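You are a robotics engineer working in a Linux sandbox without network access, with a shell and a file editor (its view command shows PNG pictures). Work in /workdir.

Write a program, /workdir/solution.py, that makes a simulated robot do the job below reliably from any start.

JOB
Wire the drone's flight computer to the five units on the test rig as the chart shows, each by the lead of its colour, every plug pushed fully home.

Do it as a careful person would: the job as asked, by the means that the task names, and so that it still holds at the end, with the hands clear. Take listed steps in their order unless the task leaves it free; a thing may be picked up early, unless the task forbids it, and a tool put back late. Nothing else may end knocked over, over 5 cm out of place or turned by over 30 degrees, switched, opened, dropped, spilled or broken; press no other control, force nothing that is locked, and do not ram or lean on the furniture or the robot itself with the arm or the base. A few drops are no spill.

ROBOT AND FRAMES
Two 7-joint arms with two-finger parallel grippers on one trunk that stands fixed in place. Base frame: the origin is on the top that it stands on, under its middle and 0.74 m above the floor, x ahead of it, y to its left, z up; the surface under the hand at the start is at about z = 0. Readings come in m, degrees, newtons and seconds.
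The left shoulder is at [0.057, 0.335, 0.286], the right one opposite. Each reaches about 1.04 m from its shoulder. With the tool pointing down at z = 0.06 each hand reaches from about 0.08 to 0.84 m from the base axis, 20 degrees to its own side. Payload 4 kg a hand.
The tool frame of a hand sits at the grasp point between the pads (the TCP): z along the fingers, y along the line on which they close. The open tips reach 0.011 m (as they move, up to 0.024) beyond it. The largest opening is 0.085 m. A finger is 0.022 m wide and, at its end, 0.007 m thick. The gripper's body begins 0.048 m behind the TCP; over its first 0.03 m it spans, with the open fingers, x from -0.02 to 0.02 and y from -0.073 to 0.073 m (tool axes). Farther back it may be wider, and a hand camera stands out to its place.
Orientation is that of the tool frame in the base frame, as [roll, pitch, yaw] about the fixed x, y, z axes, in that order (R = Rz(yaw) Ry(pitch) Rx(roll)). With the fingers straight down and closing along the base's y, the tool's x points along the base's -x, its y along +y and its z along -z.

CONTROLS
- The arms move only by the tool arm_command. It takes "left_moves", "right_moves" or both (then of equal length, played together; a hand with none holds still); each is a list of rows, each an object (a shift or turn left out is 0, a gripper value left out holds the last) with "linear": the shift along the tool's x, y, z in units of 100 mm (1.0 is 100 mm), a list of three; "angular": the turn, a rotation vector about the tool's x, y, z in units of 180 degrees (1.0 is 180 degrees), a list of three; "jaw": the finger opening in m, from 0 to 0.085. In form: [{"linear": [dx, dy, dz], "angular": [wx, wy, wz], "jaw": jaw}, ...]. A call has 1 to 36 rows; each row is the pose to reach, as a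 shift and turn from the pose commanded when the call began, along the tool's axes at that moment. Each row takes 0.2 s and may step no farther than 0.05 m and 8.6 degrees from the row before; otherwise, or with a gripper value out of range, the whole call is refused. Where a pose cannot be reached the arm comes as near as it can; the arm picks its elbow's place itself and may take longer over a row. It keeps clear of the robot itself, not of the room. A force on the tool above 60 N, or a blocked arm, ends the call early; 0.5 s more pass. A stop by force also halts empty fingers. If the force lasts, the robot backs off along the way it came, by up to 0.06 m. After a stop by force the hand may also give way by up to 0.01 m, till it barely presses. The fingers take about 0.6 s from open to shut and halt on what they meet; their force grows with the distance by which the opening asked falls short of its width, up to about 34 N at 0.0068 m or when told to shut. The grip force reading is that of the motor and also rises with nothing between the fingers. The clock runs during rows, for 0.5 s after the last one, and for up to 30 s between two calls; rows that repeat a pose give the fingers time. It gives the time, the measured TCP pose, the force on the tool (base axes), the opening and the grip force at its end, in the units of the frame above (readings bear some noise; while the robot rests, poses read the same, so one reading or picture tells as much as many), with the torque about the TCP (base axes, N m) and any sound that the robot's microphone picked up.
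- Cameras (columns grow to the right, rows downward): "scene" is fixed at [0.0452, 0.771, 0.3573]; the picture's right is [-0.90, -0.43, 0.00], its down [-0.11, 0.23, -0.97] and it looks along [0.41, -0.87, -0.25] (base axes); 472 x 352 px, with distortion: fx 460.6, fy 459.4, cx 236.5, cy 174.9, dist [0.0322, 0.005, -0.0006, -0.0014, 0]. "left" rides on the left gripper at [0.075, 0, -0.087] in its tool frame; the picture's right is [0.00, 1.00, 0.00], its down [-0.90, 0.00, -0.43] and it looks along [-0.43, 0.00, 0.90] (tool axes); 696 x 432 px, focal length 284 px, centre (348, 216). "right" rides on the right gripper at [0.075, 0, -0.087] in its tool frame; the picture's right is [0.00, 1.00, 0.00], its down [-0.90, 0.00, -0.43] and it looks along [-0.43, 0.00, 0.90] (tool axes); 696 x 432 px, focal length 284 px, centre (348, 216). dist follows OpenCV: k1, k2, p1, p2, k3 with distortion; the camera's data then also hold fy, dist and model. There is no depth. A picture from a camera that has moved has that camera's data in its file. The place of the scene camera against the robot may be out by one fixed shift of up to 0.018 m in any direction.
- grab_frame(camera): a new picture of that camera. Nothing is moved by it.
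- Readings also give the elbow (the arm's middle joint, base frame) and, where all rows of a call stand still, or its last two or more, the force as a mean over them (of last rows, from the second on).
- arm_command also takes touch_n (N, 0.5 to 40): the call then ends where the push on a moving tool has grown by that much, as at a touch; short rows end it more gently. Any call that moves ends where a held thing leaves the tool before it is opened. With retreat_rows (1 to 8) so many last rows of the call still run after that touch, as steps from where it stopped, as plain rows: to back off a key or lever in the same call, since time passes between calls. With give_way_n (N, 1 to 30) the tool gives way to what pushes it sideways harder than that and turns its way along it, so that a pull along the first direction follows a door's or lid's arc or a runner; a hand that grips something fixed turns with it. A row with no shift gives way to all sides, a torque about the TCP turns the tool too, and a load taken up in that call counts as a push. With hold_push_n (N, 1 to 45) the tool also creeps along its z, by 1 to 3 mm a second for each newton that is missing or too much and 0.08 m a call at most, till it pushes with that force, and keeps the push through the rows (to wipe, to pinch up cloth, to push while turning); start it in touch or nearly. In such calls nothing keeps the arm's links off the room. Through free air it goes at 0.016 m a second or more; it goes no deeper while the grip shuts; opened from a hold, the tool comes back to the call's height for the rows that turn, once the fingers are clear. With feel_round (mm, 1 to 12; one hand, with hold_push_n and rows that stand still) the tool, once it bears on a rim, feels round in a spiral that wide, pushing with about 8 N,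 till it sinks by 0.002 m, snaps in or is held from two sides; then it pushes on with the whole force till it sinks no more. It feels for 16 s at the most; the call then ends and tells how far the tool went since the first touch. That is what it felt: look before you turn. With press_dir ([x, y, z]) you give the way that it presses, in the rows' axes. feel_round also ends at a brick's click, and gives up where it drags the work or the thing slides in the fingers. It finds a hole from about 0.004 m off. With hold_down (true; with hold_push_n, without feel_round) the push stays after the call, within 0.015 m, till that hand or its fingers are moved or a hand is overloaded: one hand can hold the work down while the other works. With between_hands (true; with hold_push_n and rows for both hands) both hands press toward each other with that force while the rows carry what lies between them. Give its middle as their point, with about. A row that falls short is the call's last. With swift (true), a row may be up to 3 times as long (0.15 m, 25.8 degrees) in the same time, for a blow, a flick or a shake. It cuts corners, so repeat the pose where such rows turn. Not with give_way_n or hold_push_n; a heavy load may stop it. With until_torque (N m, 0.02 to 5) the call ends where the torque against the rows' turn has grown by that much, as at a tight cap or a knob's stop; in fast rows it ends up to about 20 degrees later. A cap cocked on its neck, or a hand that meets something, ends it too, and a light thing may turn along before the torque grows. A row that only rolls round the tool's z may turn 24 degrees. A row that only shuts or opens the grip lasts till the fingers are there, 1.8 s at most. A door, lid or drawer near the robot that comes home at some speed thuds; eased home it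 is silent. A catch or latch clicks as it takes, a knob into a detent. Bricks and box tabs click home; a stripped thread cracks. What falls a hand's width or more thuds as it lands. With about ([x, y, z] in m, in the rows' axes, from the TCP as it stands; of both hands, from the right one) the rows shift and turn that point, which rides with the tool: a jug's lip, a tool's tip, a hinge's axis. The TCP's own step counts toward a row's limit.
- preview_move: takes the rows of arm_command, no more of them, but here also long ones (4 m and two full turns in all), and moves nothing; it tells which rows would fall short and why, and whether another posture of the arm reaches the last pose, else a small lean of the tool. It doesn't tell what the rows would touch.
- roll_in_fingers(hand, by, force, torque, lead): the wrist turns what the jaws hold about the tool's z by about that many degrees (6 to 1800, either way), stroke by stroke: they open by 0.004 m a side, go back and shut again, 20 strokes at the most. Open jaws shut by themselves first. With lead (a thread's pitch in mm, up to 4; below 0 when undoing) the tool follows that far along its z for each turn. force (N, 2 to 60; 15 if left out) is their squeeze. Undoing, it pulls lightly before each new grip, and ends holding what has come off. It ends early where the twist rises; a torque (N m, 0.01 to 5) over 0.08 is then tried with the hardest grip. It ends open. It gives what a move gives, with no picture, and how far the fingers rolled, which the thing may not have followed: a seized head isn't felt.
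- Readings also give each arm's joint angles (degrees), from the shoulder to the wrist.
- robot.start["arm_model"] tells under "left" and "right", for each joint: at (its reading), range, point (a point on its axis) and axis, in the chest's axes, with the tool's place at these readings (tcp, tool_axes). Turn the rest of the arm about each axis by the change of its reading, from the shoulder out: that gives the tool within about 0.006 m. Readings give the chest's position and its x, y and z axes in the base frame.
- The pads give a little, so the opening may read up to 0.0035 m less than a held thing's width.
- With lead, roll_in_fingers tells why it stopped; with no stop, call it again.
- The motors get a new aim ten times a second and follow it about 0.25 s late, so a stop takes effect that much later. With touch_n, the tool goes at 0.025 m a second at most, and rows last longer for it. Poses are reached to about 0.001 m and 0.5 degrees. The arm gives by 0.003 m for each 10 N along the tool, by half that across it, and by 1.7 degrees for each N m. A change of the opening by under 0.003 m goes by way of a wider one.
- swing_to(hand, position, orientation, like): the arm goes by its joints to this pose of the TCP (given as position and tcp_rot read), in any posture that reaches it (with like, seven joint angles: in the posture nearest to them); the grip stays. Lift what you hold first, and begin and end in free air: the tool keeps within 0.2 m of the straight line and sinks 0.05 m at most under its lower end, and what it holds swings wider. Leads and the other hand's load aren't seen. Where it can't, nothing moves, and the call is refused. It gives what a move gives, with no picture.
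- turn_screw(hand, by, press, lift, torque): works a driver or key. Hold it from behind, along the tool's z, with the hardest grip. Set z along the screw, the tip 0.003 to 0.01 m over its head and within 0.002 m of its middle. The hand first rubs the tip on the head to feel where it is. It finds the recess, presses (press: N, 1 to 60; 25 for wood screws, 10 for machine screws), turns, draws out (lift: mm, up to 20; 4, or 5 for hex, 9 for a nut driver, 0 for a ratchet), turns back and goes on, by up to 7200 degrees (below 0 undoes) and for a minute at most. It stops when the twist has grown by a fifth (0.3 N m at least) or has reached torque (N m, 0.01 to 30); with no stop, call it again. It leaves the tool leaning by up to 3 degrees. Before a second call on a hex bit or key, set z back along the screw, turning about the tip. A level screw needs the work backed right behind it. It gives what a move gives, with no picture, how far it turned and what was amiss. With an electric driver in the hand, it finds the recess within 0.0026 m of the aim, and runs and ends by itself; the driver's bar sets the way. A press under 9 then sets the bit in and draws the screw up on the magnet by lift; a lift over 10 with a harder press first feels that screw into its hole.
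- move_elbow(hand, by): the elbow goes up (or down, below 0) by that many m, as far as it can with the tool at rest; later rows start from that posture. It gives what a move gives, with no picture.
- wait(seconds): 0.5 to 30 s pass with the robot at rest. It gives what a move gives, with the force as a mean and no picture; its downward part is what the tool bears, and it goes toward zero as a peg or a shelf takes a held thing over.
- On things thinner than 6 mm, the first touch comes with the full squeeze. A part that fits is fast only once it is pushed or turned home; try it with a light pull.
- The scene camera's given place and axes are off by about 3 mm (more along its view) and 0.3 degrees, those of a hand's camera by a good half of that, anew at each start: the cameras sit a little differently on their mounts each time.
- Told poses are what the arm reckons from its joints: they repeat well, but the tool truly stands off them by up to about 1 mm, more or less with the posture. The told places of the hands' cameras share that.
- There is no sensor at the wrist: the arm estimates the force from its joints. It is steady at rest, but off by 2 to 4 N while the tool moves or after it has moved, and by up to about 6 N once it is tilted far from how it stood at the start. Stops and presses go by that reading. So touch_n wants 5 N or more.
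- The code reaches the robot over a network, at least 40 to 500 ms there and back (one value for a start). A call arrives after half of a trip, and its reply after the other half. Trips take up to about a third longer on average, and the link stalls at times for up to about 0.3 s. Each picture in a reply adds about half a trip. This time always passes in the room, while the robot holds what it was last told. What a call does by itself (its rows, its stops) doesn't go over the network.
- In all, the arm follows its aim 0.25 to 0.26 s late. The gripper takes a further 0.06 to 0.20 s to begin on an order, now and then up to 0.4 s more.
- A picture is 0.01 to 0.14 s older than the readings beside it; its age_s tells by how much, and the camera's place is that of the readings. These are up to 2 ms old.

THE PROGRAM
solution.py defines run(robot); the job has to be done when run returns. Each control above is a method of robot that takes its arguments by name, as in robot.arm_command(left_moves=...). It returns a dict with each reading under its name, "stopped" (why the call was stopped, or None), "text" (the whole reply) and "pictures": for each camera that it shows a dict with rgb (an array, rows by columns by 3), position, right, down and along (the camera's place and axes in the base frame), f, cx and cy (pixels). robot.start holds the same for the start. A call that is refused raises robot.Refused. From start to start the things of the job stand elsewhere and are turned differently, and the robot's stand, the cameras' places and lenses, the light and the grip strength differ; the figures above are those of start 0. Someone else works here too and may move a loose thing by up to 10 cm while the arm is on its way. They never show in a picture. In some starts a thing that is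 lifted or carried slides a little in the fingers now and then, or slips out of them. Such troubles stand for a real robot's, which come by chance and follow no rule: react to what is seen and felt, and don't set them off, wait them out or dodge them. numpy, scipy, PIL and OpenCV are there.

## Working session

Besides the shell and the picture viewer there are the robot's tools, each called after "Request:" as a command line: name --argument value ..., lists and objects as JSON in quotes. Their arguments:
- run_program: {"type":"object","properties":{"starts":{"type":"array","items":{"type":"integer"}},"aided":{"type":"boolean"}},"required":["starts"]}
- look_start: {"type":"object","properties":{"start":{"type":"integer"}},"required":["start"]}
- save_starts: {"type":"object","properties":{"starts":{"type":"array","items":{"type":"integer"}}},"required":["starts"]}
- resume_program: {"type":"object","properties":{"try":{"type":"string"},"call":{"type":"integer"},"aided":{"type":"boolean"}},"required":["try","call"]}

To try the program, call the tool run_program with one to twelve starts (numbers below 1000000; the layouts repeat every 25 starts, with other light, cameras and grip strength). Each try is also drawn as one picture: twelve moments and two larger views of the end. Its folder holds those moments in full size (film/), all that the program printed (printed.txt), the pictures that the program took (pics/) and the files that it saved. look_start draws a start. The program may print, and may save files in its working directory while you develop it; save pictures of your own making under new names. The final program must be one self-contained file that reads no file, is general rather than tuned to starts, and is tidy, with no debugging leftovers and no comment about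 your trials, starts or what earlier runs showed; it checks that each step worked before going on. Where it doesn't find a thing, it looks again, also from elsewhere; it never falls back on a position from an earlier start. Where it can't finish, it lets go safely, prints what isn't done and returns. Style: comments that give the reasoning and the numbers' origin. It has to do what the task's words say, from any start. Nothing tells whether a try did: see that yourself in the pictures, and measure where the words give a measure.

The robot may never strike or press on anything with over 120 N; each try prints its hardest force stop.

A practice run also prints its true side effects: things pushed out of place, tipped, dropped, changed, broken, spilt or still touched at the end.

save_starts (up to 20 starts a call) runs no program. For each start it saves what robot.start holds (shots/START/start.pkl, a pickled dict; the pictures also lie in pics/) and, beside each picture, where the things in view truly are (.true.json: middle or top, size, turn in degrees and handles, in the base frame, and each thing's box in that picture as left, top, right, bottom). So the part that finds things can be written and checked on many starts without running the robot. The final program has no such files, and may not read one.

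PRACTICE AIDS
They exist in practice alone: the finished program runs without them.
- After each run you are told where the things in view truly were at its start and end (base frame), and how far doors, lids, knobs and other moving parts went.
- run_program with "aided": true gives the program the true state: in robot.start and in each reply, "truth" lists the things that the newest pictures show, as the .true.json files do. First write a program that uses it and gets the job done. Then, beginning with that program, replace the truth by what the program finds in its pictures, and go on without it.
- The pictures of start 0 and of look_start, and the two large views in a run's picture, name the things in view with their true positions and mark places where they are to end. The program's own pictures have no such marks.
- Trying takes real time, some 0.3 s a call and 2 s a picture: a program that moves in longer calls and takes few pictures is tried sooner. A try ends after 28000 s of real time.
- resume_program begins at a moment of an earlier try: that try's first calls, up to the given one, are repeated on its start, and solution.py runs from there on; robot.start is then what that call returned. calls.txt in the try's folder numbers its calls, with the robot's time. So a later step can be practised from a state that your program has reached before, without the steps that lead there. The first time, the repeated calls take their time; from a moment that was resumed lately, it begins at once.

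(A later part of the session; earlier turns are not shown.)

```bash
cd /workdir; ls; wc -l src/*.py; cat build.sh; cat src/a_head.py
```

```text
base.py
build.sh
exp3.py
pics
runs
shots
solution.py
src
src_v1
start0
tmp
   90 src/a_head.py
  205 src/b_see.py
   70 src/c_rig.py
  145 src/d_arm.py
  287 src/e_plan.py
  326 src/f_job.py
   53 src/z_dev.py
 1176 total
#!/bin/bash
cd /workdir/src; cat a_head.py b_see.py c_rig.py d_arm.py e_plan.py f_job.py z_dev.py > ../solution.py; python3 -c "import sys; sys.path.insert(0,'..'); import solution"
"""Wire the flight computer to the five units on the test rig.

The hand cameras survey the table before every move. One plug at a time is picked from above,
lined up with its socket by eye and pushed in until it snaps home. The order keeps finished
cables from falling across plugs that are still loose; a plug that is in the way is laid aside.

Lengths are in m, angles in degrees. Unless said otherwise, places are in the rig's frame: the
origin lies on the table under the middle of the computer's front, x points into the rig, y runs
along it to the left and z is up. Loose things therefore have x < 0.
"""
from collections import namedtuple

import cv2
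import numpy as np
from scipy.spatial.transform import Rotation

# The chart's five rows, as (computer's port, unit), in the order of work: the short hauls first,
# and on the computer from the outer ports inward, so that no cable crosses in front of an empty port.
CHART = {
    'red': ('DC IN', 'POWER'),
    'yellow': ('LAN', 'LIDAR'),
    'blue': ('USB 1', 'CAMERA'),
    'white': ('USB 2', 'RADIO'),
    'green': ('USB-C', 'PILOT'),
}

# The rig is one rigid piece. Its sockets' places and the sizes below were measured in close
# pictures; where the rig stands is found anew each time.
SOCKET_Y = {'CAMERA': 0.29, 'RADIO': 0.16, 'USB 1': 0.068, 'USB 2': 0.034, 'USB-C': 0.0,
            'LAN': -0.034, 'DC IN': -0.068, 'PILOT': -0.165, 'LIDAR': -0.26, 'POWER': -0.355}
SOCKET_Z = 0.036
RIG_Y = (-0.425, 0.36)      # the ends of the mounting plate, whose front edge is flush with the units
PLATE_TOP = 0.011
PILOT_BOX = (0.067, 0.06)   # depth and height of the orange unit

# width and height of the coloured body; tip: from its middle to the end of the metal nose;
# depth: how far the nose goes in; mouth: width and height of the socket's dark opening
Shape = namedtuple('Shape', 'width height tip depth mouth')
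SHAPE = {
    'blue': Shape(0.017, 0.010, 0.025, 0.009, (0.013, 0.0055)),
    'white': Shape(0.017, 0.010, 0.025, 0.009, (0.013, 0.0055)),
    'green': Shape(0.014, 0.009, 0.021, 0.007, (0.0095, 0.0035)),
    'yellow': Shape(0.015, 0.013, 0.027, 0.0125, (0.013, 0.010)),
    'red': Shape(0.012, 0.012, 0.025, 0.009, (0.006, 0.006)),
}
BODY = 0.028                # length of every plug's body
CABLE = 0.004               # a cable's thickness

# xy: middle of the body; yaw: where the nose points; on_edge: it lies on a narrow side
Plug = namedtuple('Plug', 'colour xy yaw score on_edge', defaults=(1.0, False))


def ramp(value, low, high):
    """0 at low, 1 at high, linear in between."""
    return np.clip((value - low) / (high - low), 0, 1)


def wrap(angle):
    return (angle + 180) % 360 - 180


def heading(yaw):
    return np.array([np.cos(np.radians(yaw)), np.sin(np.radians(yaw))])


def grid(*axes):
    """Every combination of the values on the axes, along the last dimension."""
    return np.stack(np.meshgrid(*axes, indexing='ij'), -1)


def footprint(xy, yaw, along, across):
    """A patch of places about each pose on the table, as an array (poses, places, 2)."""
    patch = grid(along, across).reshape(-1, 2)
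    ahead = heading(np.atleast_1d(yaw)).T[:, None]
    return np.atleast_2d(xy)[:, None] + patch[:, :1] * ahead + patch[:, 1:] * ahead[..., ::-1] * [-1, 1]


class Frame:
    """A frame on the table, given by its origin and yaw in the base frame."""

    def __init__(self, x=0.0, y=0.0, yaw=0.0):
        self.origin = np.array([x, y, 0.0])
        self.axes = Rotation.from_euler('z', yaw, degrees=True).as_matrix()

    def from_base(self, point):
        return (np.asarray(point) - self.origin) @ self.axes

    def to_base(self, point):
        return self.origin + np.asarray(point) @ self.axes.T
```

```bash
cd /workdir; cat src/b_see.py
```

```text
# ---------------------------------------------------------------------------------- seeing

class Picture:
    """A hand camera's picture, with the camera's place in the given frame."""

    def __init__(self, data, frame):
        self.rgb = data['rgb']
        self.place = frame.from_base(data['position'])
        self.axes = np.array([data['right'], data['down'], data['along']]) @ frame.axes
        self.focal = data['f']
        self.centre = np.array([data['cx'], data['cy']]) - 0.5      # pixel indices count from 0.5

    def pixel(self, points):
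        seen = (points - self.place) @ self.axes.T
        return self.centre + self.focal * seen[..., :2] / np.maximum(seen[..., 2:], 1e-3)

    def on_level(self, pixels, z):
        rays = (pixels - self.centre) / self.focal @ self.axes[:2] + self.axes[2]
        return self.place + rays * (z - self.place[2]) / rays[..., 2:]

    def log_colour(self, points):
        """Log RGB at a 2-D array of points. Differences of logs don't depend on light or colour cast."""
        uv = self.pixel(points).astype(np.float32)
        rgb = cv2.remap(self.rgb.astype(np.float32), uv[..., 0], uv[..., 1], cv2.INTER_LINEAR)
        return np.log(rgb + 4)

    def shows(self, points):
        """Whether points lie in the part of the picture that the hand's own fingers leave free."""
        uv = self.pixel(points)
        return (uv >= 0).all(-1) & (uv[..., 0] < self.rgb.shape[1] - 1) & (uv[..., 1] < 234)


class TableMap:
    """The table in front of the rig seen from above, as one layer of 0..1 for each lead's colour."""

    CELL = 0.001
    LEVEL = 0.005       # half a plug's height

    def __init__(self, picture, low, high, seated=()):
        self.picture, self.low = picture, np.array(low)
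        points = grid(np.arange(low[0], high[0], self.CELL), np.arange(low[1], high[1], self.CELL),
                      [self.LEVEL])[:, :, 0]
        on_rig = (points[..., 0] > -0.002) & (points[..., 1] > RIG_Y[0]) & (points[..., 1] < RIG_Y[1])
        self.seen = picture.shows(points) & ~on_rig
        colour = picture.log_colour(points)
        self.layers = self._classify(colour - self._bare_table(colour))
        self.loose = np.ones(self.seen.shape, np.float32)       # 0 where a seated plug hides the table
        for socket in seated:
            corners = self._on_map(grid([0.0, -0.034], SOCKET_Y[socket] + np.array([-0.01, 0.01]), [0.03, 0.043]))
            self._blank(self.loose, corners.reshape(-1, 2))

    def _on_map(self, points):
        """Where raised points appear on the map."""
        return self.picture.on_level(self.picture.pixel(points), self.LEVEL)[..., :2]

    def _bare_table(self, colour):
        """The table's own colour at each cell: a median over 60 mm, which follows glare and shadows."""
        usual = np.median(colour[self.seen], 0) if self.seen.any() else colour[0, 0]
        tint = colour - usual
        plain = self.seen & (np.ptp(tint, axis=-1) < 0.3)
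        coarse = np.where(plain[..., None], colour, usual)[::4, ::4]
        coarse = cv2.medianBlur((coarse * 45).astype(np.uint8), 15)     # 45: log 259 fits a byte
        return cv2.resize((coarse.astype(np.float32) + 0.5) / 45, colour.shape[1::-1])

    def _classify(self, against_table):
        # Log ratios (R/G, B/G) of the leads against the table: red (0.9, 0.1), yellow (0.07, -1.0),
        # green (-0.8, -0.3), blue (-0.45, 0.7), white (-0.07, 0.16) and lighter. The ramps sit at
        # about a third of those, where a blurred edge or a sheen still passes.
        red, green, blue = np.moveaxis(against_table, -1, 0)
        a, b = red - green, blue - green
        layers = {
            'red': ramp(a, 0.15, 0.45) * ramp(b, -0.4, -0.25),
            'yellow': ramp(-b, 0.15, 0.5) * ramp(np.abs(a - 0.07), 0.35, 0.25),
            'green': ramp(-a, 0.15, 0.45) * ramp(b, 0.1, -0.05),
            'blue': ramp(b, 0.25, 0.5),
            'white': ramp(b - a, 0.06, 0.15) * ramp(b - a, 0.5, 0.35) * ramp(b, 0.0, 0.05) * ramp(green, -0.08, 0.08),
        }
        return {name: (layer * self.seen).astype(np.float32) for name, layer in layers.items()}

    def others(self, colour):
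        """One layer of all leads but this colour's."""
        return np.max([layer for name, layer in self.layers.items() if name != colour], 0)

    def clutter(self, plug, cells):
        """One layer of all that stays behind when the plug is lifted, widened by so many cells."""
        own = self.layers[plug.colour].copy()
        corners = footprint(plug.xy, plug.yaw, [-0.2, 0.035], [-0.018, 0.018])[0]
        self._blank(own, corners)
        return cv2.dilate(np.maximum(own, self.others(plug.colour)), np.ones((cells, cells)))

    def _blank(self, layer, corners):
        cells = ((corners - self.low) / self.CELL).astype(np.int32)
        cv2.fillConvexPoly(layer, cv2.convexHull(cells[:, ::-1].copy()), 0)

    def at(self, layer, xy):
        """A layer's values at a 2-D array of places; 0 off the map."""
        cell = ((xy - self.low) / self.CELL).astype(np.float32)
        return cv2.remap(layer, cell[..., 1], cell[..., 0], cv2.INTER_LINEAR)

    def plugs(self, colour):
        """All plugs of a colour, the best first. A body is three cables thick, so it survives a blur."""
        layer = self.layers[colour] * self.loose
        thick = cv2.blur(layer, (9, 9))
        found = []
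        for _ in range(12):
            _, most, _, (j, i) = cv2.minMaxLoc(thick)
            if most < 0.7:
                break
            near = self.low + np.array([i, j]) * self.CELL
            plug = self._fit(layer, colour, near, False)
            if plug.score < 0.85 and SHAPE[colour].width - SHAPE[colour].height > 0.003:
                plug = max(plug, self._fit(layer, colour, near, True), key=lambda p: p.score)
            cv2.circle(thick, (j, i), 8, 0, -1)
            if plug.score > 0.45:
                found.append(plug)
                for along in (-0.008, 0, 0.008):
                    i, j = ((plug.xy + along * heading(plug.yaw) - self.low) / self.CELL).astype(int)
                    cv2.circle(thick, (int(j), int(i)), 8, 0, -1)
        return distinct(found)

    def _fit(self, layer, colour, near, on_edge):
        """The pose of the plug's outline that matches the layer best, searched from coarse to fine."""
        shape = SHAPE[colour]
        if on_edge:
            shape = shape._replace(width=shape.height, height=shape.width)
        best = np.array([*near, 0.0])
        for steps in ((np.arange(-12, 13, 3), np.arange(-180, 180, 15)),
                      (np.arange(-3, 4, 1), np.arange(-12, 13, 4)),
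                      (np.arange(-1, 1.1, 0.5), np.arange(-4, 5, 1))):
            poses = best + grid(steps[0] / 1000, steps[0] / 1000, steps[1]).reshape(-1, 3)
            scores = self._match(layer, shape, poses)
            best = poses[np.argmax(scores)]
        return Plug(colour, best[:2], wrap(best[2]), float(scores.max()) - 0.08 * on_edge, on_edge)

    def _match(self, layer, shape, poses):
        """1 where the colour fills the body and the boot and ends at the outline, about 0 for no match."""
        half, end = shape.width / 2, BODY / 2
        # Each row: place along and across the plug, the outline's outward normal there, weight.
        rows = []
        for side in (-1, 1):
            for gap in (0.0015, 0.003):
                for inside in (-1, 1):
                    out = -inside * gap
                    rows += [(x, side * (half + out), 0, side, inside) for x in np.linspace(-0.011, 0.011, 5)]
                    rows += [(end + out, side * y, 1, 0, inside) for y in (0.3 * half, 0.75 * half)]
                    rows += [(-end - out, side * max(0.8 * half, 0.0055), -1, 0, 2 * inside)]
            rows += [(-end - x, side * 0.007, 0, 0, -1) for x in (0.006, 0.010, 0.014)]     # beside the boot
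            rows += [(shape.tip + 0.004, side * 0.001, 0, 0, -2)]                           # beyond the nose
        rows += [(-end - x, 0, 0, 0, 2) for x in (0.003, 0.006, 0.009, 0.012, 0.016)]       # boot and cable
        rows = np.array(rows)

        ahead = heading(poses[:, 2]).T[:, None]
        across = ahead[..., ::-1] * [-1, 1]
        places = poses[:, None, :2] + rows[:, :1] * ahead + rows[:, 1:2] * across
        normals = rows[:, 2:3] * ahead + rows[:, 3:4] * across
        # Seen aslant, the outline is the body's top edge on the far side and its foot on the near side.
        eye = self.picture.place
        slant = (poses[0, :2] - eye[:2]) / (eye[2] - self.LEVEL)
        level = shape.height * (0.5 + 0.4 * np.sign(normals @ slant))
        places += (level - self.LEVEL)[..., None] * slant
        weights = rows[:, 4]
        return self.at(layer, places) @ weights / weights[weights > 0].sum()

    def covers(self, plug):
        """How many square mm of the plug's body and boot another lead lies on."""
        half = SHAPE[plug.colour].width / 2
        body = footprint(plug.xy, plug.yaw, np.arange(-0.014, 0.012, self.CELL), np.arange(-half, half, self.CELL))
        boot = footprint(plug.xy, plug.yaw, np.arange(-0.036, -0.014, self.CELL), np.arange(-0.002, 0.0021, self.CELL))
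        return int((self.at(self.others(plug.colour), np.hstack([body, boot])) > 0.5).sum())

    def stretches(self, colour):
        """Where a lead's cable runs straight with room for a finger on either side, as rows of x, y, yaw."""
        own, others = self.layers[colour], self.others(colour)
        cells = np.argwhere(own[::2, ::2] > 0.6)[:1500] * 2
        if not len(cells):
            return np.zeros((0, 3))
        xy = np.repeat(self.low + cells * self.CELL, 18, 0)
        yaw = np.tile(np.arange(-90, 90, 10), len(cells))
        along, across = np.arange(-0.013, 0.0131, 0.002), np.arange(0.006, 0.0171, 0.002)
        line = self.at(own, footprint(xy, yaw, along, [0])).min(1)
        beside = self.at(np.maximum(own, others), footprint(xy, yaw, along, np.r_[-across, across])).max(1)
        over = self.at(others, footprint(xy, yaw, along, [-0.003, 0, 0.003])).max(1)
        return np.c_[xy, yaw][(line > 0.4) & (beside < 0.45) & (over < 0.45)]

    def holds(self, socket, colour):
        """Whether a plug of the colour sits in the socket; None if the map doesn't cover the place."""
        top = SOCKET_Z + SHAPE[colour].height / 2
        places = self._on_map(grid(np.linspace(-0.026, -0.016, 6), SOCKET_Y[socket] + np.linspace(-0.003, 0.003, 3), [top]))
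        if self.at(self.seen.astype(np.float32), places[:, :, 0]).min() < 0.5:
            return None
        return bool(self.at(self.layers[colour], places[:, :, 0]).mean() > 0.4)


def distinct(plugs):
    """Of sightings that overlap keep the best; two real plugs are at least a body's width apart."""
    kept = []
    for plug in sorted(plugs, key=lambda p: -p.score):
        def overlaps(other):
            offset = plug.xy - other.xy
            return abs(offset @ heading(other.yaw)) < 0.02 and abs(offset @ heading(other.yaw + 90)) < 0.008
        if not any(other.colour == plug.colour and overlaps(other) for other in kept):
            kept.append(plug)
    return kept
```

```bash
cd /workdir; cat src/c_rig.py src/d_arm.py
```

```text
def spot_rig(data):
    """The rig's rough frame from its one orange unit, or None if that isn't in full view."""
    picture = Picture(data, Frame())
    hsv = cv2.cvtColor(picture.rgb, cv2.COLOR_RGB2HSV)
    orange = cv2.morphologyEx(cv2.inRange(hsv, (6, 151, 91), (15, 255, 255)), cv2.MORPH_OPEN, np.ones((5, 5)))
    count, labels, stats, _ = cv2.connectedComponentsWithStats(orange)
    if count < 2:
        return None
    pixels = np.argwhere(labels == 1 + np.argmax(stats[1:, cv2.CC_STAT_AREA]))[:, ::-1]
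    top = picture.on_level(pixels, PILOT_BOX[1])
    (front, right), (back, left) = np.percentile(top[:, :2], [1, 99], axis=0)
    if not (0.055 < back - front < 0.12 and 0.042 < left - right < 0.10):
        return None
    return Frame(back - PILOT_BOX[0], (left + right) / 2 - SOCKET_Y['PILOT'])


def square_up(rough, data):
    """Fit the frame to the plate's long front edge, where the table's beige turns to grey metal."""
    picture = Picture(data, rough)
    pivot = SOCKET_Y['PILOT']
    xs, ys = np.arange(-0.02, 0.02, 0.0005), np.arange(RIG_Y[0] + 0.02, 0.2, 0.004)
    yaws = np.arange(-10, 10.01, 0.1)
    table = np.median(picture.log_colour(grid(xs - 0.05, ys, [0.0])[:, :, 0]), (0, 1))
    edge = []
    for yaw in yaws:
        points = grid(xs, ys, [PLATE_TOP])[:, :, 0]
        points[..., 0] -= np.tan(np.radians(yaw)) * (points[..., 1] - pivot)
        colour = picture.log_colour(points)
        tint = np.ptp(colour - table, axis=-1)
        edge.append(np.gradient(ramp(tint, 0.05, 0.2), axis=0).sum(1))
    edge = cv2.GaussianBlur(np.array(edge), (0, 0), 2)
    k, i = np.unravel_index(np.argmax(edge), edge.shape)
    origin = rough.to_base([xs[i], pivot, 0])[:2] - pivot * heading(yaws[k] + 90)
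    return Frame(*origin, yaws[k])


def socket_offset(picture, colour, grip):
    """How far the socket lies to the left of the plug held before it, or None if it doesn't show.

    Both are read from one picture, so the camera's mounting error cancels.
    """
    step = 0.0002
    # The pads and the plug between them are mirror images about the plug's axis.
    ys = np.arange(-0.02, 0.02, step)
    points = grid(np.arange(-0.016, 0.004, 0.0005), ys, [SHAPE[colour].height / 2])[:, :, 0] + grip
    edges = np.abs(np.gradient(cv2.GaussianBlur(picture.log_colour(points), (0, 0), 2), axis=1)).sum(-1)
    edges = np.sqrt(edges) - np.sqrt(edges).mean()
    shifts = np.arange(-20, 21)
    mirror = [(edges[:, 20 + s:len(ys) - 20 + s] * edges[:, 20 + s:len(ys) - 20 + s][:, ::-1]).sum() for s in shifts]
    plug_y = grip[1] + ys.mean() + step * shifts[np.argmax(mirror)]

    # The socket's mouth mirrors the black gripper: look for a dark patch in a lighter frame.
    ys, zs = plug_y + np.arange(-0.016, 0.016, step), SOCKET_Z + np.arange(-0.012, 0.012, step)
    light = picture.log_colour(grid([0.0], ys, zs)[0]).max(-1)
    w, h = np.round(np.array(SHAPE[colour].mouth) / step / 2).astype(int)
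    rim = 8

    def patch(wide, high, dy=0, dz=0):
        return np.roll(cv2.blur(light, (high, wide)), (-dy, -dz), (0, 1))
    inside = patch(2 * w - 1, 2 * h - 1)
    sides = [patch(rim - 1, 2 * h - 1, s * (w + rim // 2), 0) for s in (-1, 1)]
    sides += [patch(2 * w - 1, rim - 1, 0, s * (h + rim // 2)) for s in (-1, 1)]
    contrast = 0.5 * np.mean(sides, 0) + 0.5 * np.min(sides, 0) - inside
    contrast[np.abs(ys - plug_y) > 0.007] = 0
    contrast[:, np.abs(zs - SOCKET_Z) > 0.0065] = 0
    j, k = np.unravel_index(np.argmax(contrast), contrast.shape)
    note('socket', *(1000 * np.array([ys[j] - plug_y, zs[k] - SOCKET_Z, plug_y - grip[1]])).round(1), round(float(contrast[j, k]), 2))
    return ys[j] - plug_y if contrast[j, k] > 0.3 else None



# ---------------------------------------------------------------------------------- moving

FINGERS_DOWN = np.diag([-1.0, 1.0, -1.0])
WRIST = 0.31                # from the TCP to the wrist's middle, by the arm's model
REACH = (0.262, 0.715)      # shoulder to wrist: the elbow's range gives 0.243 to 0.735
TIP = 0.024                 # the shut fingertips lie this far beyond the TCP


def pose_of(x=0.0, y=0.0, z=0.0, yaw=0.0, lean=0.0, roll=0.0):
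    """A pose of the TCP, or a change of one.

    At yaw 0 the fingers close along y and the camera rides behind them. With a lean above 0 they
    point ahead as well as down, and with a roll above 0 to the left.
    """
    return np.array([x, y, z, yaw, lean, roll], float)


def tool_axes(pose):
    yaw, lean, roll = pose[3:]
    return Rotation.from_euler('yxz', [-lean, roll, yaw], degrees=True).as_matrix() @ FINGERS_DOWN


class Arm:
    def __init__(self, body, side):
        self.body, self.side = body, side
        self.sign = 1 if side == 'left' else -1
        self.shoulder = np.array([0.057, 0.335 * self.sign, 0.286])
        self.read(body.robot.start)
        self.aim = self.measured    # commanded position and axes in the base frame; rows count from it

    def read(self, reply):
        self.measured = (np.array(reply[self.side + '_position']),
                         Rotation.from_euler('xyz', reply[self.side + '_tcp_rot'], degrees=True).as_matrix())
        self.opening = reply[self.side + '_gripper_width']
        self.joints = reply[self.side + '_joint angles']
        self.force = np.array(reply[self.side + '_contact_force'])

    def _as_pose(self, position, axes):
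        frame = self.body.frame
        lean, roll, yaw = Rotation.from_matrix(frame.axes.T @ axes @ FINGERS_DOWN).as_euler('yxz', degrees=True)
        return pose_of(*frame.from_base(position), yaw, -lean, roll)

    @property
    def pose(self):
        return self._as_pose(*self.measured)

    @property
    def aimed(self):
        return self._as_pose(*self.aim)

    def in_base(self, pose):
        frame = self.body.frame
        return frame.to_base(pose[:3]), frame.axes @ tool_axes(pose)

    def reaches(self, pose, spare=0.0):
        position, axes = self.in_base(pose)
        wrist = position - WRIST * axes[:, 2] - self.shoulder
        # With the elbow out, the last joint meets its stop once the hand is turned inward by about
        # 30 degrees from the arm's own direction. Outward there is plenty of room.
        inward = self.sign * (np.degrees(np.arctan2(wrist[1], wrist[0])) - pose[3])
        return REACH[0] < np.linalg.norm(wrist) < REACH[1] - spare and inward < 27 and abs(pose[3]) < 172

    def row(self, pose, jaw):
        position, axes = self.in_base(pose)
        row = {'linear': (10 * (position - self.aim[0]) @ self.aim[1]).tolist(),
               'angular': (Rotation.from_matrix(self.aim[1].T @ axes).as_rotvec() / np.pi).tolist()}
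        return row if jaw is None else {**row, 'jaw': float(jaw)}

    def move(self, *poses, jaw=None, **options):
        return self.body.move({self: poses}, {self: jaw}, **options)

    def corrected(self, pose):
        """The aim that should bring the hand to a pose nearby, given what it now misses its aim by."""
        return self.aimed + pose - self.pose

    def grip(self, jaw):
        return self.move(self.aimed, jaw=jaw)

    def snapshot(self):
        return self.body.robot.grab_frame(camera=self.side)['pictures'][self.side]

    def picture(self):
        return Picture(self.snapshot(), self.body.frame)


class Body:
    """Both arms, and what the robot has reported since the log was last cleared."""

    def __init__(self, robot):
        self.robot, self.frame, self.log = robot, Frame(), ''
        self.arms = self.left, self.right = Arm(self, 'left'), Arm(self, 'right')

    def other(self, arm):
        return self.right if arm is self.left else self.left

    def _take(self, reply):
        self.log += reply['text']
        for arm in self.arms:
            arm.read(reply)
            # After a stop, or a pose out of reach, the robot counts from where the hand really is.
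            if np.linalg.norm(arm.aim[0] - arm.measured[0]) > 0.006 or (
                    reply['stopped'] and f'{arm.side} hand' in reply['stopped']):
                arm.aim = arm.measured

    def move(self, ways, jaws=None, step=0.045, **options):
        """Take the arms through their poses, leg by leg in step with each other. False if stopped."""
        legs = max(map(len, ways.values()))
        stations = np.array([[arm.aimed, *way] + [way[-1]] * (legs - len(way)) for arm, way in ways.items()])
        rows = []
        for leg in range(legs):
            change = stations[:, leg + 1] - stations[:, leg]
            # A row may go 0.05 m and 8.6 degrees at most.
            count = int(np.ceil(max(1, np.linalg.norm(change[:, :3], axis=1).max() / step,
                                    np.linalg.norm(change[:, 3:], axis=1).max() / 7)))
            rows += [stations[:, leg] + change * (k + 1) / count for k in range(count)]
        for first in range(0, len(rows), 36):
            moves = {}
            for arm, poses in zip(ways, np.swapaxes(rows[first:first + 36], 0, 1)):
                moves[arm.side + '_moves'] = [arm.row(pose, (jaws or {}).get(arm)) for pose in poses]
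                arm.aim = arm.in_base(poses[-1])
            reply = self.robot.arm_command(**moves, **options)
            self._take(reply)
            if reply['stopped']:
                for arm in ways:
                    arm.aim = arm.measured
                return False
        return True

    def straighten(self, arm, pose):
        """Swing back to the usual elbow-out posture, which the reach rule assumes, if the arm has left it."""
        _, lift, roll, _, _, _, last = arm.joints
        if lift > 12 and -115 < roll < -30 and last > 0:
            return
        position, axes = arm.in_base(pose)
        try:
            reply = self.robot.swing_to(hand=arm.side, position=position.tolist(),
                                        orientation=Rotation.from_matrix(axes).as_euler('xyz', degrees=True).tolist(),
                                        like=[-40, 35, -65, 95, 30, 75, 140])
        except self.robot.Refused:
            return
        self._take(reply)
        arm.aim = arm.measured
        note('swung', arm.side, arm.joints)
```

```bash
cd /workdir; cat src/e_plan.py
```

```text
# ---------------------------------------------------------------------------------- planning

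LEG = 0.21          # from a plug's middle to the bend halfway along its cable
SLACK = 0.24        # a lead's plugs can lie this far apart before its springy cable drags them together
APART = 0.21        # between two hands that hold one lead: a gripper with its camera is 0.095 in radius
STAND_OFF = 0.010   # gap between nose and socket at the last look; the rig's place is known to 0.003
HOVER = 0.075       # the hand looks at a plug from this far up its axis, where the fingers don't hide it
BACK = 0.005        # pads 0.022 wide on a body 0.028 long: gripped this far back they stay clear of the rig

# turn: the tool's yaw against the plug's (the shutting pads square up to 20 degrees; 180 is from the
# front); back: how far behind the body's middle the pads' middle lies
Grasp = namedtuple('Grasp', 'arm turn lean back', defaults=(0, 0, BACK))
Move = namedtuple('Move', 'plug grasp socket spot height')     # to a socket, or else to a spot (a Plug)


def reverse(grasp):
    return 180 if abs(grasp.turn) > 90 else 0


def by_cable(grasp):
    return grasp.back > BODY


def thickness(plug, grasp):
    return CABLE if by_cable(grasp) else SHAPE[plug.colour].width


def opening(plug, grasp, play=0.005):
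    """The jaw that clears what is to be gripped, lying askew as it may, with some play on either side."""
    skew = np.radians(abs(wrap(2 * grasp.turn)) / 2)
    return thickness(plug, grasp) + BODY * np.sin(skew) + 2 * play


def grasp_pose(plug, grasp, gap=0.0015):
    """The pose at which the pads flank the plug and their lowest corner is gap above the table."""
    yaw, lean = wrap(plug.yaw + grasp.turn), np.radians(grasp.lean)
    xy = plug.xy - grasp.back * heading(plug.yaw) - 0.021 * np.sin(lean) * heading(yaw)
    return pose_of(*xy, gap + TIP * np.cos(lean) + 0.011 * abs(np.sin(lean)), yaw, grasp.lean)


def hover_pose(pose):
    return pose - pose_of(*HOVER * tool_axes(pose)[:, 2])


def socket_pose(socket, ahead, below, lean=0):
    """The pose that holds the nose's tip, which lies ahead of the TCP and below it, just before the socket."""
    pose = pose_of(-STAND_OFF, SOCKET_Y[socket], SOCKET_Z, 0, lean)
    return pose - pose_of(*tool_axes(pose) @ [-ahead, 0, below])


def socket_xy(socket):
    """Where the middle of a seated plug's body is."""
    return np.array([-0.016, SOCKET_Y[socket]])


def has_room(pose, jaw, seated):
    """Whether the gripper can come down to a pose without meeting the rig or a seated plug."""
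    # The fingers' outline as (half width, outer half span, place along the tool): pad, linkage, knuckle.
    outline = np.array([(0.011, jaw / 2 + 0.007, TIP), (0.011, jaw / 2 + 0.013, -0.013), (0.0135, jaw / 2 + 0.032, -0.024),
                        (0.0135, jaw / 2 + 0.039, -0.041), (0.0135, 0.067, -0.068), (0.0195, jaw / 2 + 0.012, -0.018)])
    points = (outline[:, None] * grid([-1, 1], [-1, -0.6, 0.6, 1], [1]).reshape(-1, 3)).reshape(-1, 3)
    camera = grid([0.055, 0.095], [-0.025, 0.025], [-0.065]).reshape(-1, 3)
    x, y, z = (pose[:3] + np.vstack([points, camera]) @ tool_axes(pose).T).T
    # The boxes are up to 0.065 high; the dome, the camera bar and the aerial stand a little back on them.
    beside = (y > RIG_Y[0]) & (y < RIG_Y[1])
    hits = beside & (((x > -0.003) & (z < 0.069)) | ((x > 0.003) & (z < 0.097)) | ((x > 0.04) & (z < 0.14)))
    for socket in seated:
        hits |= (x > -0.044) & (np.abs(y - SOCKET_Y[socket]) < 0.011) & (z < 0.046)
    return not hits.any()


def under_loop(colour, xy, margin):
    """Whether places lie where a lead's finished loop will come down, which is 0.18 deep at most."""
    low, high = sorted(SOCKET_Y[socket] for socket in CHART[colour])
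    side = margin + 0.02 * (xy[..., 0] > -0.06)     # close to the rig the fingers need room beside a seated plug
    return (xy[..., 1] > low - side) & (xy[..., 1] < high + side) & (xy[..., 0] > -0.18 - margin)


def resting_yaw(xy, other):
    """The yaw at which the cable doesn't turn a plug: slack, it is a U 0.055 wide that opens into a V."""
    apart = xy[..., 1] - other[1]
    return np.sign(apart) * np.degrees(np.arcsin(np.clip((np.abs(apart) - 0.055) / (2 * LEG), 0, 1)))


class Planner:
    """Chooses what to do next from one survey."""

    def __init__(self, arms, maps, plugs, seated, one_handed):
        self.arms, self.maps, self.plugs, self.seated = arms, maps, plugs, seated
        self.one_handed = one_handed    # colours for which two hands at once didn't work

    def loose(self, colour):
        """A lead's loose plugs from left to right, as the arms and its empty sockets are listed too."""
        return sorted((plug for plug in self.plugs if plug.colour == colour), key=lambda plug: -plug.xy[1])

    def empty(self, colour):
        return sorted((socket for socket in CHART[colour] if socket not in self.seated), key=lambda s: -SOCKET_Y[s])

    def partner(self, plug):
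        """The lead's other plug if that is loose too."""
        return next((other for other in self.loose(plug.colour) if other is not plug), None)

    def replace(self, xy, plug):
        """Take note that the plug of this colour that was seen at xy is now the given one."""
        self.plugs = [other for other in self.plugs
                      if other.colour != plug.colour or np.linalg.norm(other.xy - xy) > 0.012] + [plug]

    def far_end(self, plug):
        """Where the lead's other end is, loose or seated."""
        ends = [socket_xy(socket) for socket in CHART[plug.colour] if socket in self.seated]
        return ends[0] if ends else (self.partner(plug) or plug).xy

    def in_the_way(self, plug, xy):
        """Other leads' loose plugs that the cable would sweep or come to lie on if the plug went to xy."""
        # A cable leaves its plug straight back and has turned away after 0.15 at most. Plugs between the
        # path and the rig count too, since their cables cross it, and so do those right beside the goal.
        corners = np.float32([plug.xy, plug.xy - 0.15 * heading(plug.yaw), [0, plug.xy[1]],
                              xy - [0.12, 0], [0, xy[1] - 0.02], [0, xy[1] + 0.02]])
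        hull = cv2.convexHull(corners)
        return [other for other in self.plugs if other.colour != plug.colour
                and cv2.pointPolygonTest(hull, tuple(map(float, other.xy)), True) > -0.028]

    def upsets_partner(self, plug, xy):
        """Passing over the loose other end twists the cable a full turn, which can roll that plug over."""
        partner = self.partner(plug)
        if partner is None:
            return False
        before, after = plug.xy[1] - partner.xy[1], xy[1] - partner.xy[1]
        return before * after < 0 or abs(after) < 0.03

    def is_safe(self, colour, xy, margin=0.03):
        """Whether places are clear of the loops that will be laid before this colour's turn."""
        safe = np.ones(np.shape(xy)[:-1], bool)
        for earlier in list(CHART)[:list(CHART).index(colour)]:
            if self.empty(earlier):
                safe &= ~under_loop(earlier, xy, margin)
        return safe

    def grasps(self, plug, arms, plain=False, backs=(BACK, BACK + 0.004)):
        """The grasps within reach and clear of the rig, simplest first. A plain one can go on to a socket."""
        turns = (0, -10, 10, -20, 20) if plain else (0, -10, 10, -20, 20, 180, 160, -160)
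        leans = (0,) if plain else (0, -12, 12, -24, 24)
        options = [Grasp(arm, turn, lean, back) for arm in arms for turn in turns for lean in leans for back in backs]
        options.sort(key=lambda g: abs(wrap(2 * g.turn)) / 2 + reverse(g) / 4 + abs(g.lean) + 1000 * g.back
                     + 10 * abs(g.arm.body.frame.from_base(g.arm.shoulder)[1] - plug.xy[1]))
        return [grasp for grasp in options if self.fits(plug, grasp)]

    def fits(self, plug, grasp, spare=0.0):
        pose = grasp_pose(plug, grasp)
        return (grasp.arm.reaches(pose, spare) and grasp.arm.reaches(hover_pose(pose), spare)
                and has_room(pose, opening(plug, grasp), self.seated))

    def serving(self, socket):
        """The arms that reach a socket."""
        return [arm for arm in self.arms if arm.reaches(pose_of(-0.01, SOCKET_Y[socket], 0.07), 0.03)]

    def height(self, plug, xy):
        """Carry low, unless the cable has to be lifted over loose plugs."""
        return 0.2 if self.in_the_way(plug, xy) else 0.095

    def to_socket(self, plug, socket):
        """One hand takes the plug to the socket, or first to a spot where it lies better."""
        xy = socket_xy(socket)
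        grasps = self.grasps(plug, self.serving(socket), plain=True)
        if not grasps:
            return self.to_spot(plug, self.serving(socket))
        return [Move(plug, grasps[0], socket, None, self.height(plug, xy))]

    def with_both_hands(self, colour):
        """Each hand takes the plug on its side, and the whole lead travels through the air."""
        moves = []
        for arm, plug, socket in zip(self.arms, self.loose(colour), self.empty(colour)):
            grasps = self.grasps(plug, [arm], plain=True)
            if not grasps:
                return self.to_spot(plug, [arm])
            moves.append(Move(plug, grasps[0], socket, None, 0.2))

        # The first plug is held off to its hand's side while the second is picked: best toward free table.
        def cost(move):
            xy = np.array([move.plug.xy[0], self.far_end(move.plug)[1] + move.grasp.arm.sign * APART])
            return len(self.in_the_way(move.plug, xy)) - abs(xy[1])
        return sorted(moves, key=cost)

    def to_spot(self, plug, takers, cost_of=None, grasps=None):
        """The cheapest move to a clear spot from which one of the takers can go on with a plain grasp."""
        poses = grid(np.arange(-0.23, -0.045, 0.015), np.arange(-0.54, 0.5, 0.007), np.arange(-40, 41, 20)).reshape(-1, 3)
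        xy, other = poses[:, :2], self.far_end(plug)
        costs = cost_of(xy) if cost_of else 0.5 * np.linalg.norm(xy - plug.xy, axis=1) + 2 * ~self.is_safe(plug.colour, xy)
        costs += 0.002 * np.abs(poses[:, 2] - resting_yaw(xy, other))
        costs += 3 * np.maximum(np.linalg.norm(xy - other, axis=1) - SLACK, 0)
        poses, costs = poses[costs < 3], costs[costs < 3]
        if not len(poses):
            return None
        costs += self.untidiness(plug, poses)
        grasps = grasps or self.grasps(plug, self.arms)
        best, best_cost = None, 5.0
        for k in np.argsort(costs):
            if costs[k] >= best_cost or not grasps:
                break
            spot = Plug(plug.colour, poses[k, :2], poses[k, 2])
            # Let go, a plug may creep 0.02, and should still be within reach then.
            if not any(self.fits(spot, Grasp(arm), 0.02) for arm in takers):
                continue
            cost = costs[k] + 0.15 * len(self.in_the_way(plug, spot.xy)) + 0.4 * self.upsets_partner(plug, spot.xy)
            for grasp in grasps if cost < best_cost else []:
                swing = wrap(spot.yaw + reverse(grasp)) - wrap(plug.yaw + grasp.turn)
                if abs(swing) < 180 and self.fits(spot, grasp._replace(turn=reverse(grasp))):
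                    best, best_cost = Move(plug, grasp, None, spot, self.height(plug, spot.xy)), cost
                    break
        self.cost = best_cost
        return best and [best]

    def untidiness(self, plug, poses):
        """What it costs that cables or plugs lie where the plug, the fingers or its tail would come down."""
        layers = [table.clutter(plug, 5) for table in self.maps]

        def covered(along, across):
            places = footprint(poses[:, :2], poses[:, 2], along, across)
            clutter = np.max([table.at(layer, places) for table, layer in zip(self.maps, layers)], 0)
            seen = np.max([table.at(table.seen.astype(np.float32), places) for table in self.maps], 0)
            return (clutter > 0.45).sum(1), seen.min(1) > 0.5

        beside, seen = covered(np.arange(-0.036, 0.037, 0.004), np.arange(-0.028, 0.029, 0.004))
        # A cable under the first 0.08 of the tail props it up, and the plug then lies nose down.
        behind, _ = covered(np.arange(-0.09, -0.036, 0.004), np.arange(-0.012, 0.013, 0.004))
        cost = 0.4 * ramp(beside, 0, 8) + 0.005 * beside + 0.15 * ramp(behind, 0, 8) + ~seen
        for other in self.plugs:
            if other is not plug:
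                cost += 2 * ramp(np.linalg.norm(poses[:, :2] - other.xy, axis=1), 0.048, 0.036)
        return cost

    def aside(self, colour):
        """A move that gets a lead out of the way of those before it. The lead keeps its U shape."""
        options = []
        for plug in self.loose(colour):
            partner = self.partner(plug)
            follows = partner is not None and not self.is_safe(colour, partner.xy)
            side = partner and np.sign(partner.xy[1] - plug.xy[1])
            # A plug that lies safely moves only to make room for the other one.
            if self.is_safe(colour, plug.xy) and (not follows or self.is_safe(colour, plug.xy + [0, 0.052 * side], 0.04)):
                continue

            def cost_of(xy):
                allowed = self.is_safe(colour, xy, 0.04) & (xy[:, 0] > -0.15) & (np.abs(xy[:, 1] - plug.xy[1]) > 0.015)
                cost = np.abs(xy[:, 1] - plug.xy[1]) + np.abs(xy[:, 0] + 0.08)
                if partner is not None:
                    allowed &= side * (partner.xy[1] - xy[:, 1]) > 0.04
                    # Side by side: one plug pushed back takes the other along.
                    cost += 2 * np.maximum(np.abs(xy[:, 0] - partner.xy[0]) - 0.3 * np.abs(xy[:, 1] - partner.xy[1]), 0)
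                    if follows:
                        allowed &= self.is_safe(colour, xy + [0, 0.062 * side], 0.04)
                return np.where(allowed, cost + 0.2 * follows, np.inf)
            moves = self.to_spot(plug, self.arms, cost_of)
            if moves:
                options.append((self.cost, moves))
        return min(options, key=lambda option: option[0])[1] if options else None

    def pairs(self, colour):
        """(plug, socket) for a lead, the least disturbing first."""
        def cost(pair):
            plug, socket = pair
            xy = socket_xy(socket)
            crossed = self.loose(colour)[0] is not plug if socket == self.empty(colour)[0] else self.loose(colour)[-1] is not plug
            return (0.3 * len(self.blockers(plug, xy)) + self.upsets_partner(plug, xy) + 0.2 * crossed
                    + 0.5 * abs(xy[1] - plug.xy[1]))
        return sorted(((plug, socket) for plug in self.loose(colour) for socket in self.empty(colour)), key=cost)

    def blockers(self, plug, xy):
        return [other for other in self.in_the_way(plug, xy) if not self.is_safe(other.colour, other.xy)]

    def clear_away(self, plugs):
        return next(filter(None, (self.aside(plug.colour) for plug in plugs)), None)

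    def next_moves(self, colour):
        """What to do next for a lead: one move, two for both hands at once, or None."""
        pairs = self.pairs(colour)
        if len(self.loose(colour)) < len(self.empty(colour)) or not pairs:
            return None
        plug, socket = pairs[0]
        xy = socket_xy(socket)
        if len(pairs) == 1 or colour in self.one_handed or (
                abs(xy[1] - self.far_end(plug)[1]) < SLACK and not self.upsets_partner(plug, xy)):
            return self.clear_away(self.blockers(plug, xy)) or self.to_socket(plug, socket)
        covered = [other for other in self.plugs if other.colour != colour and under_loop(colour, other.xy, 0.03)]
        return self.clear_away(covered) or self.with_both_hands(colour)
```

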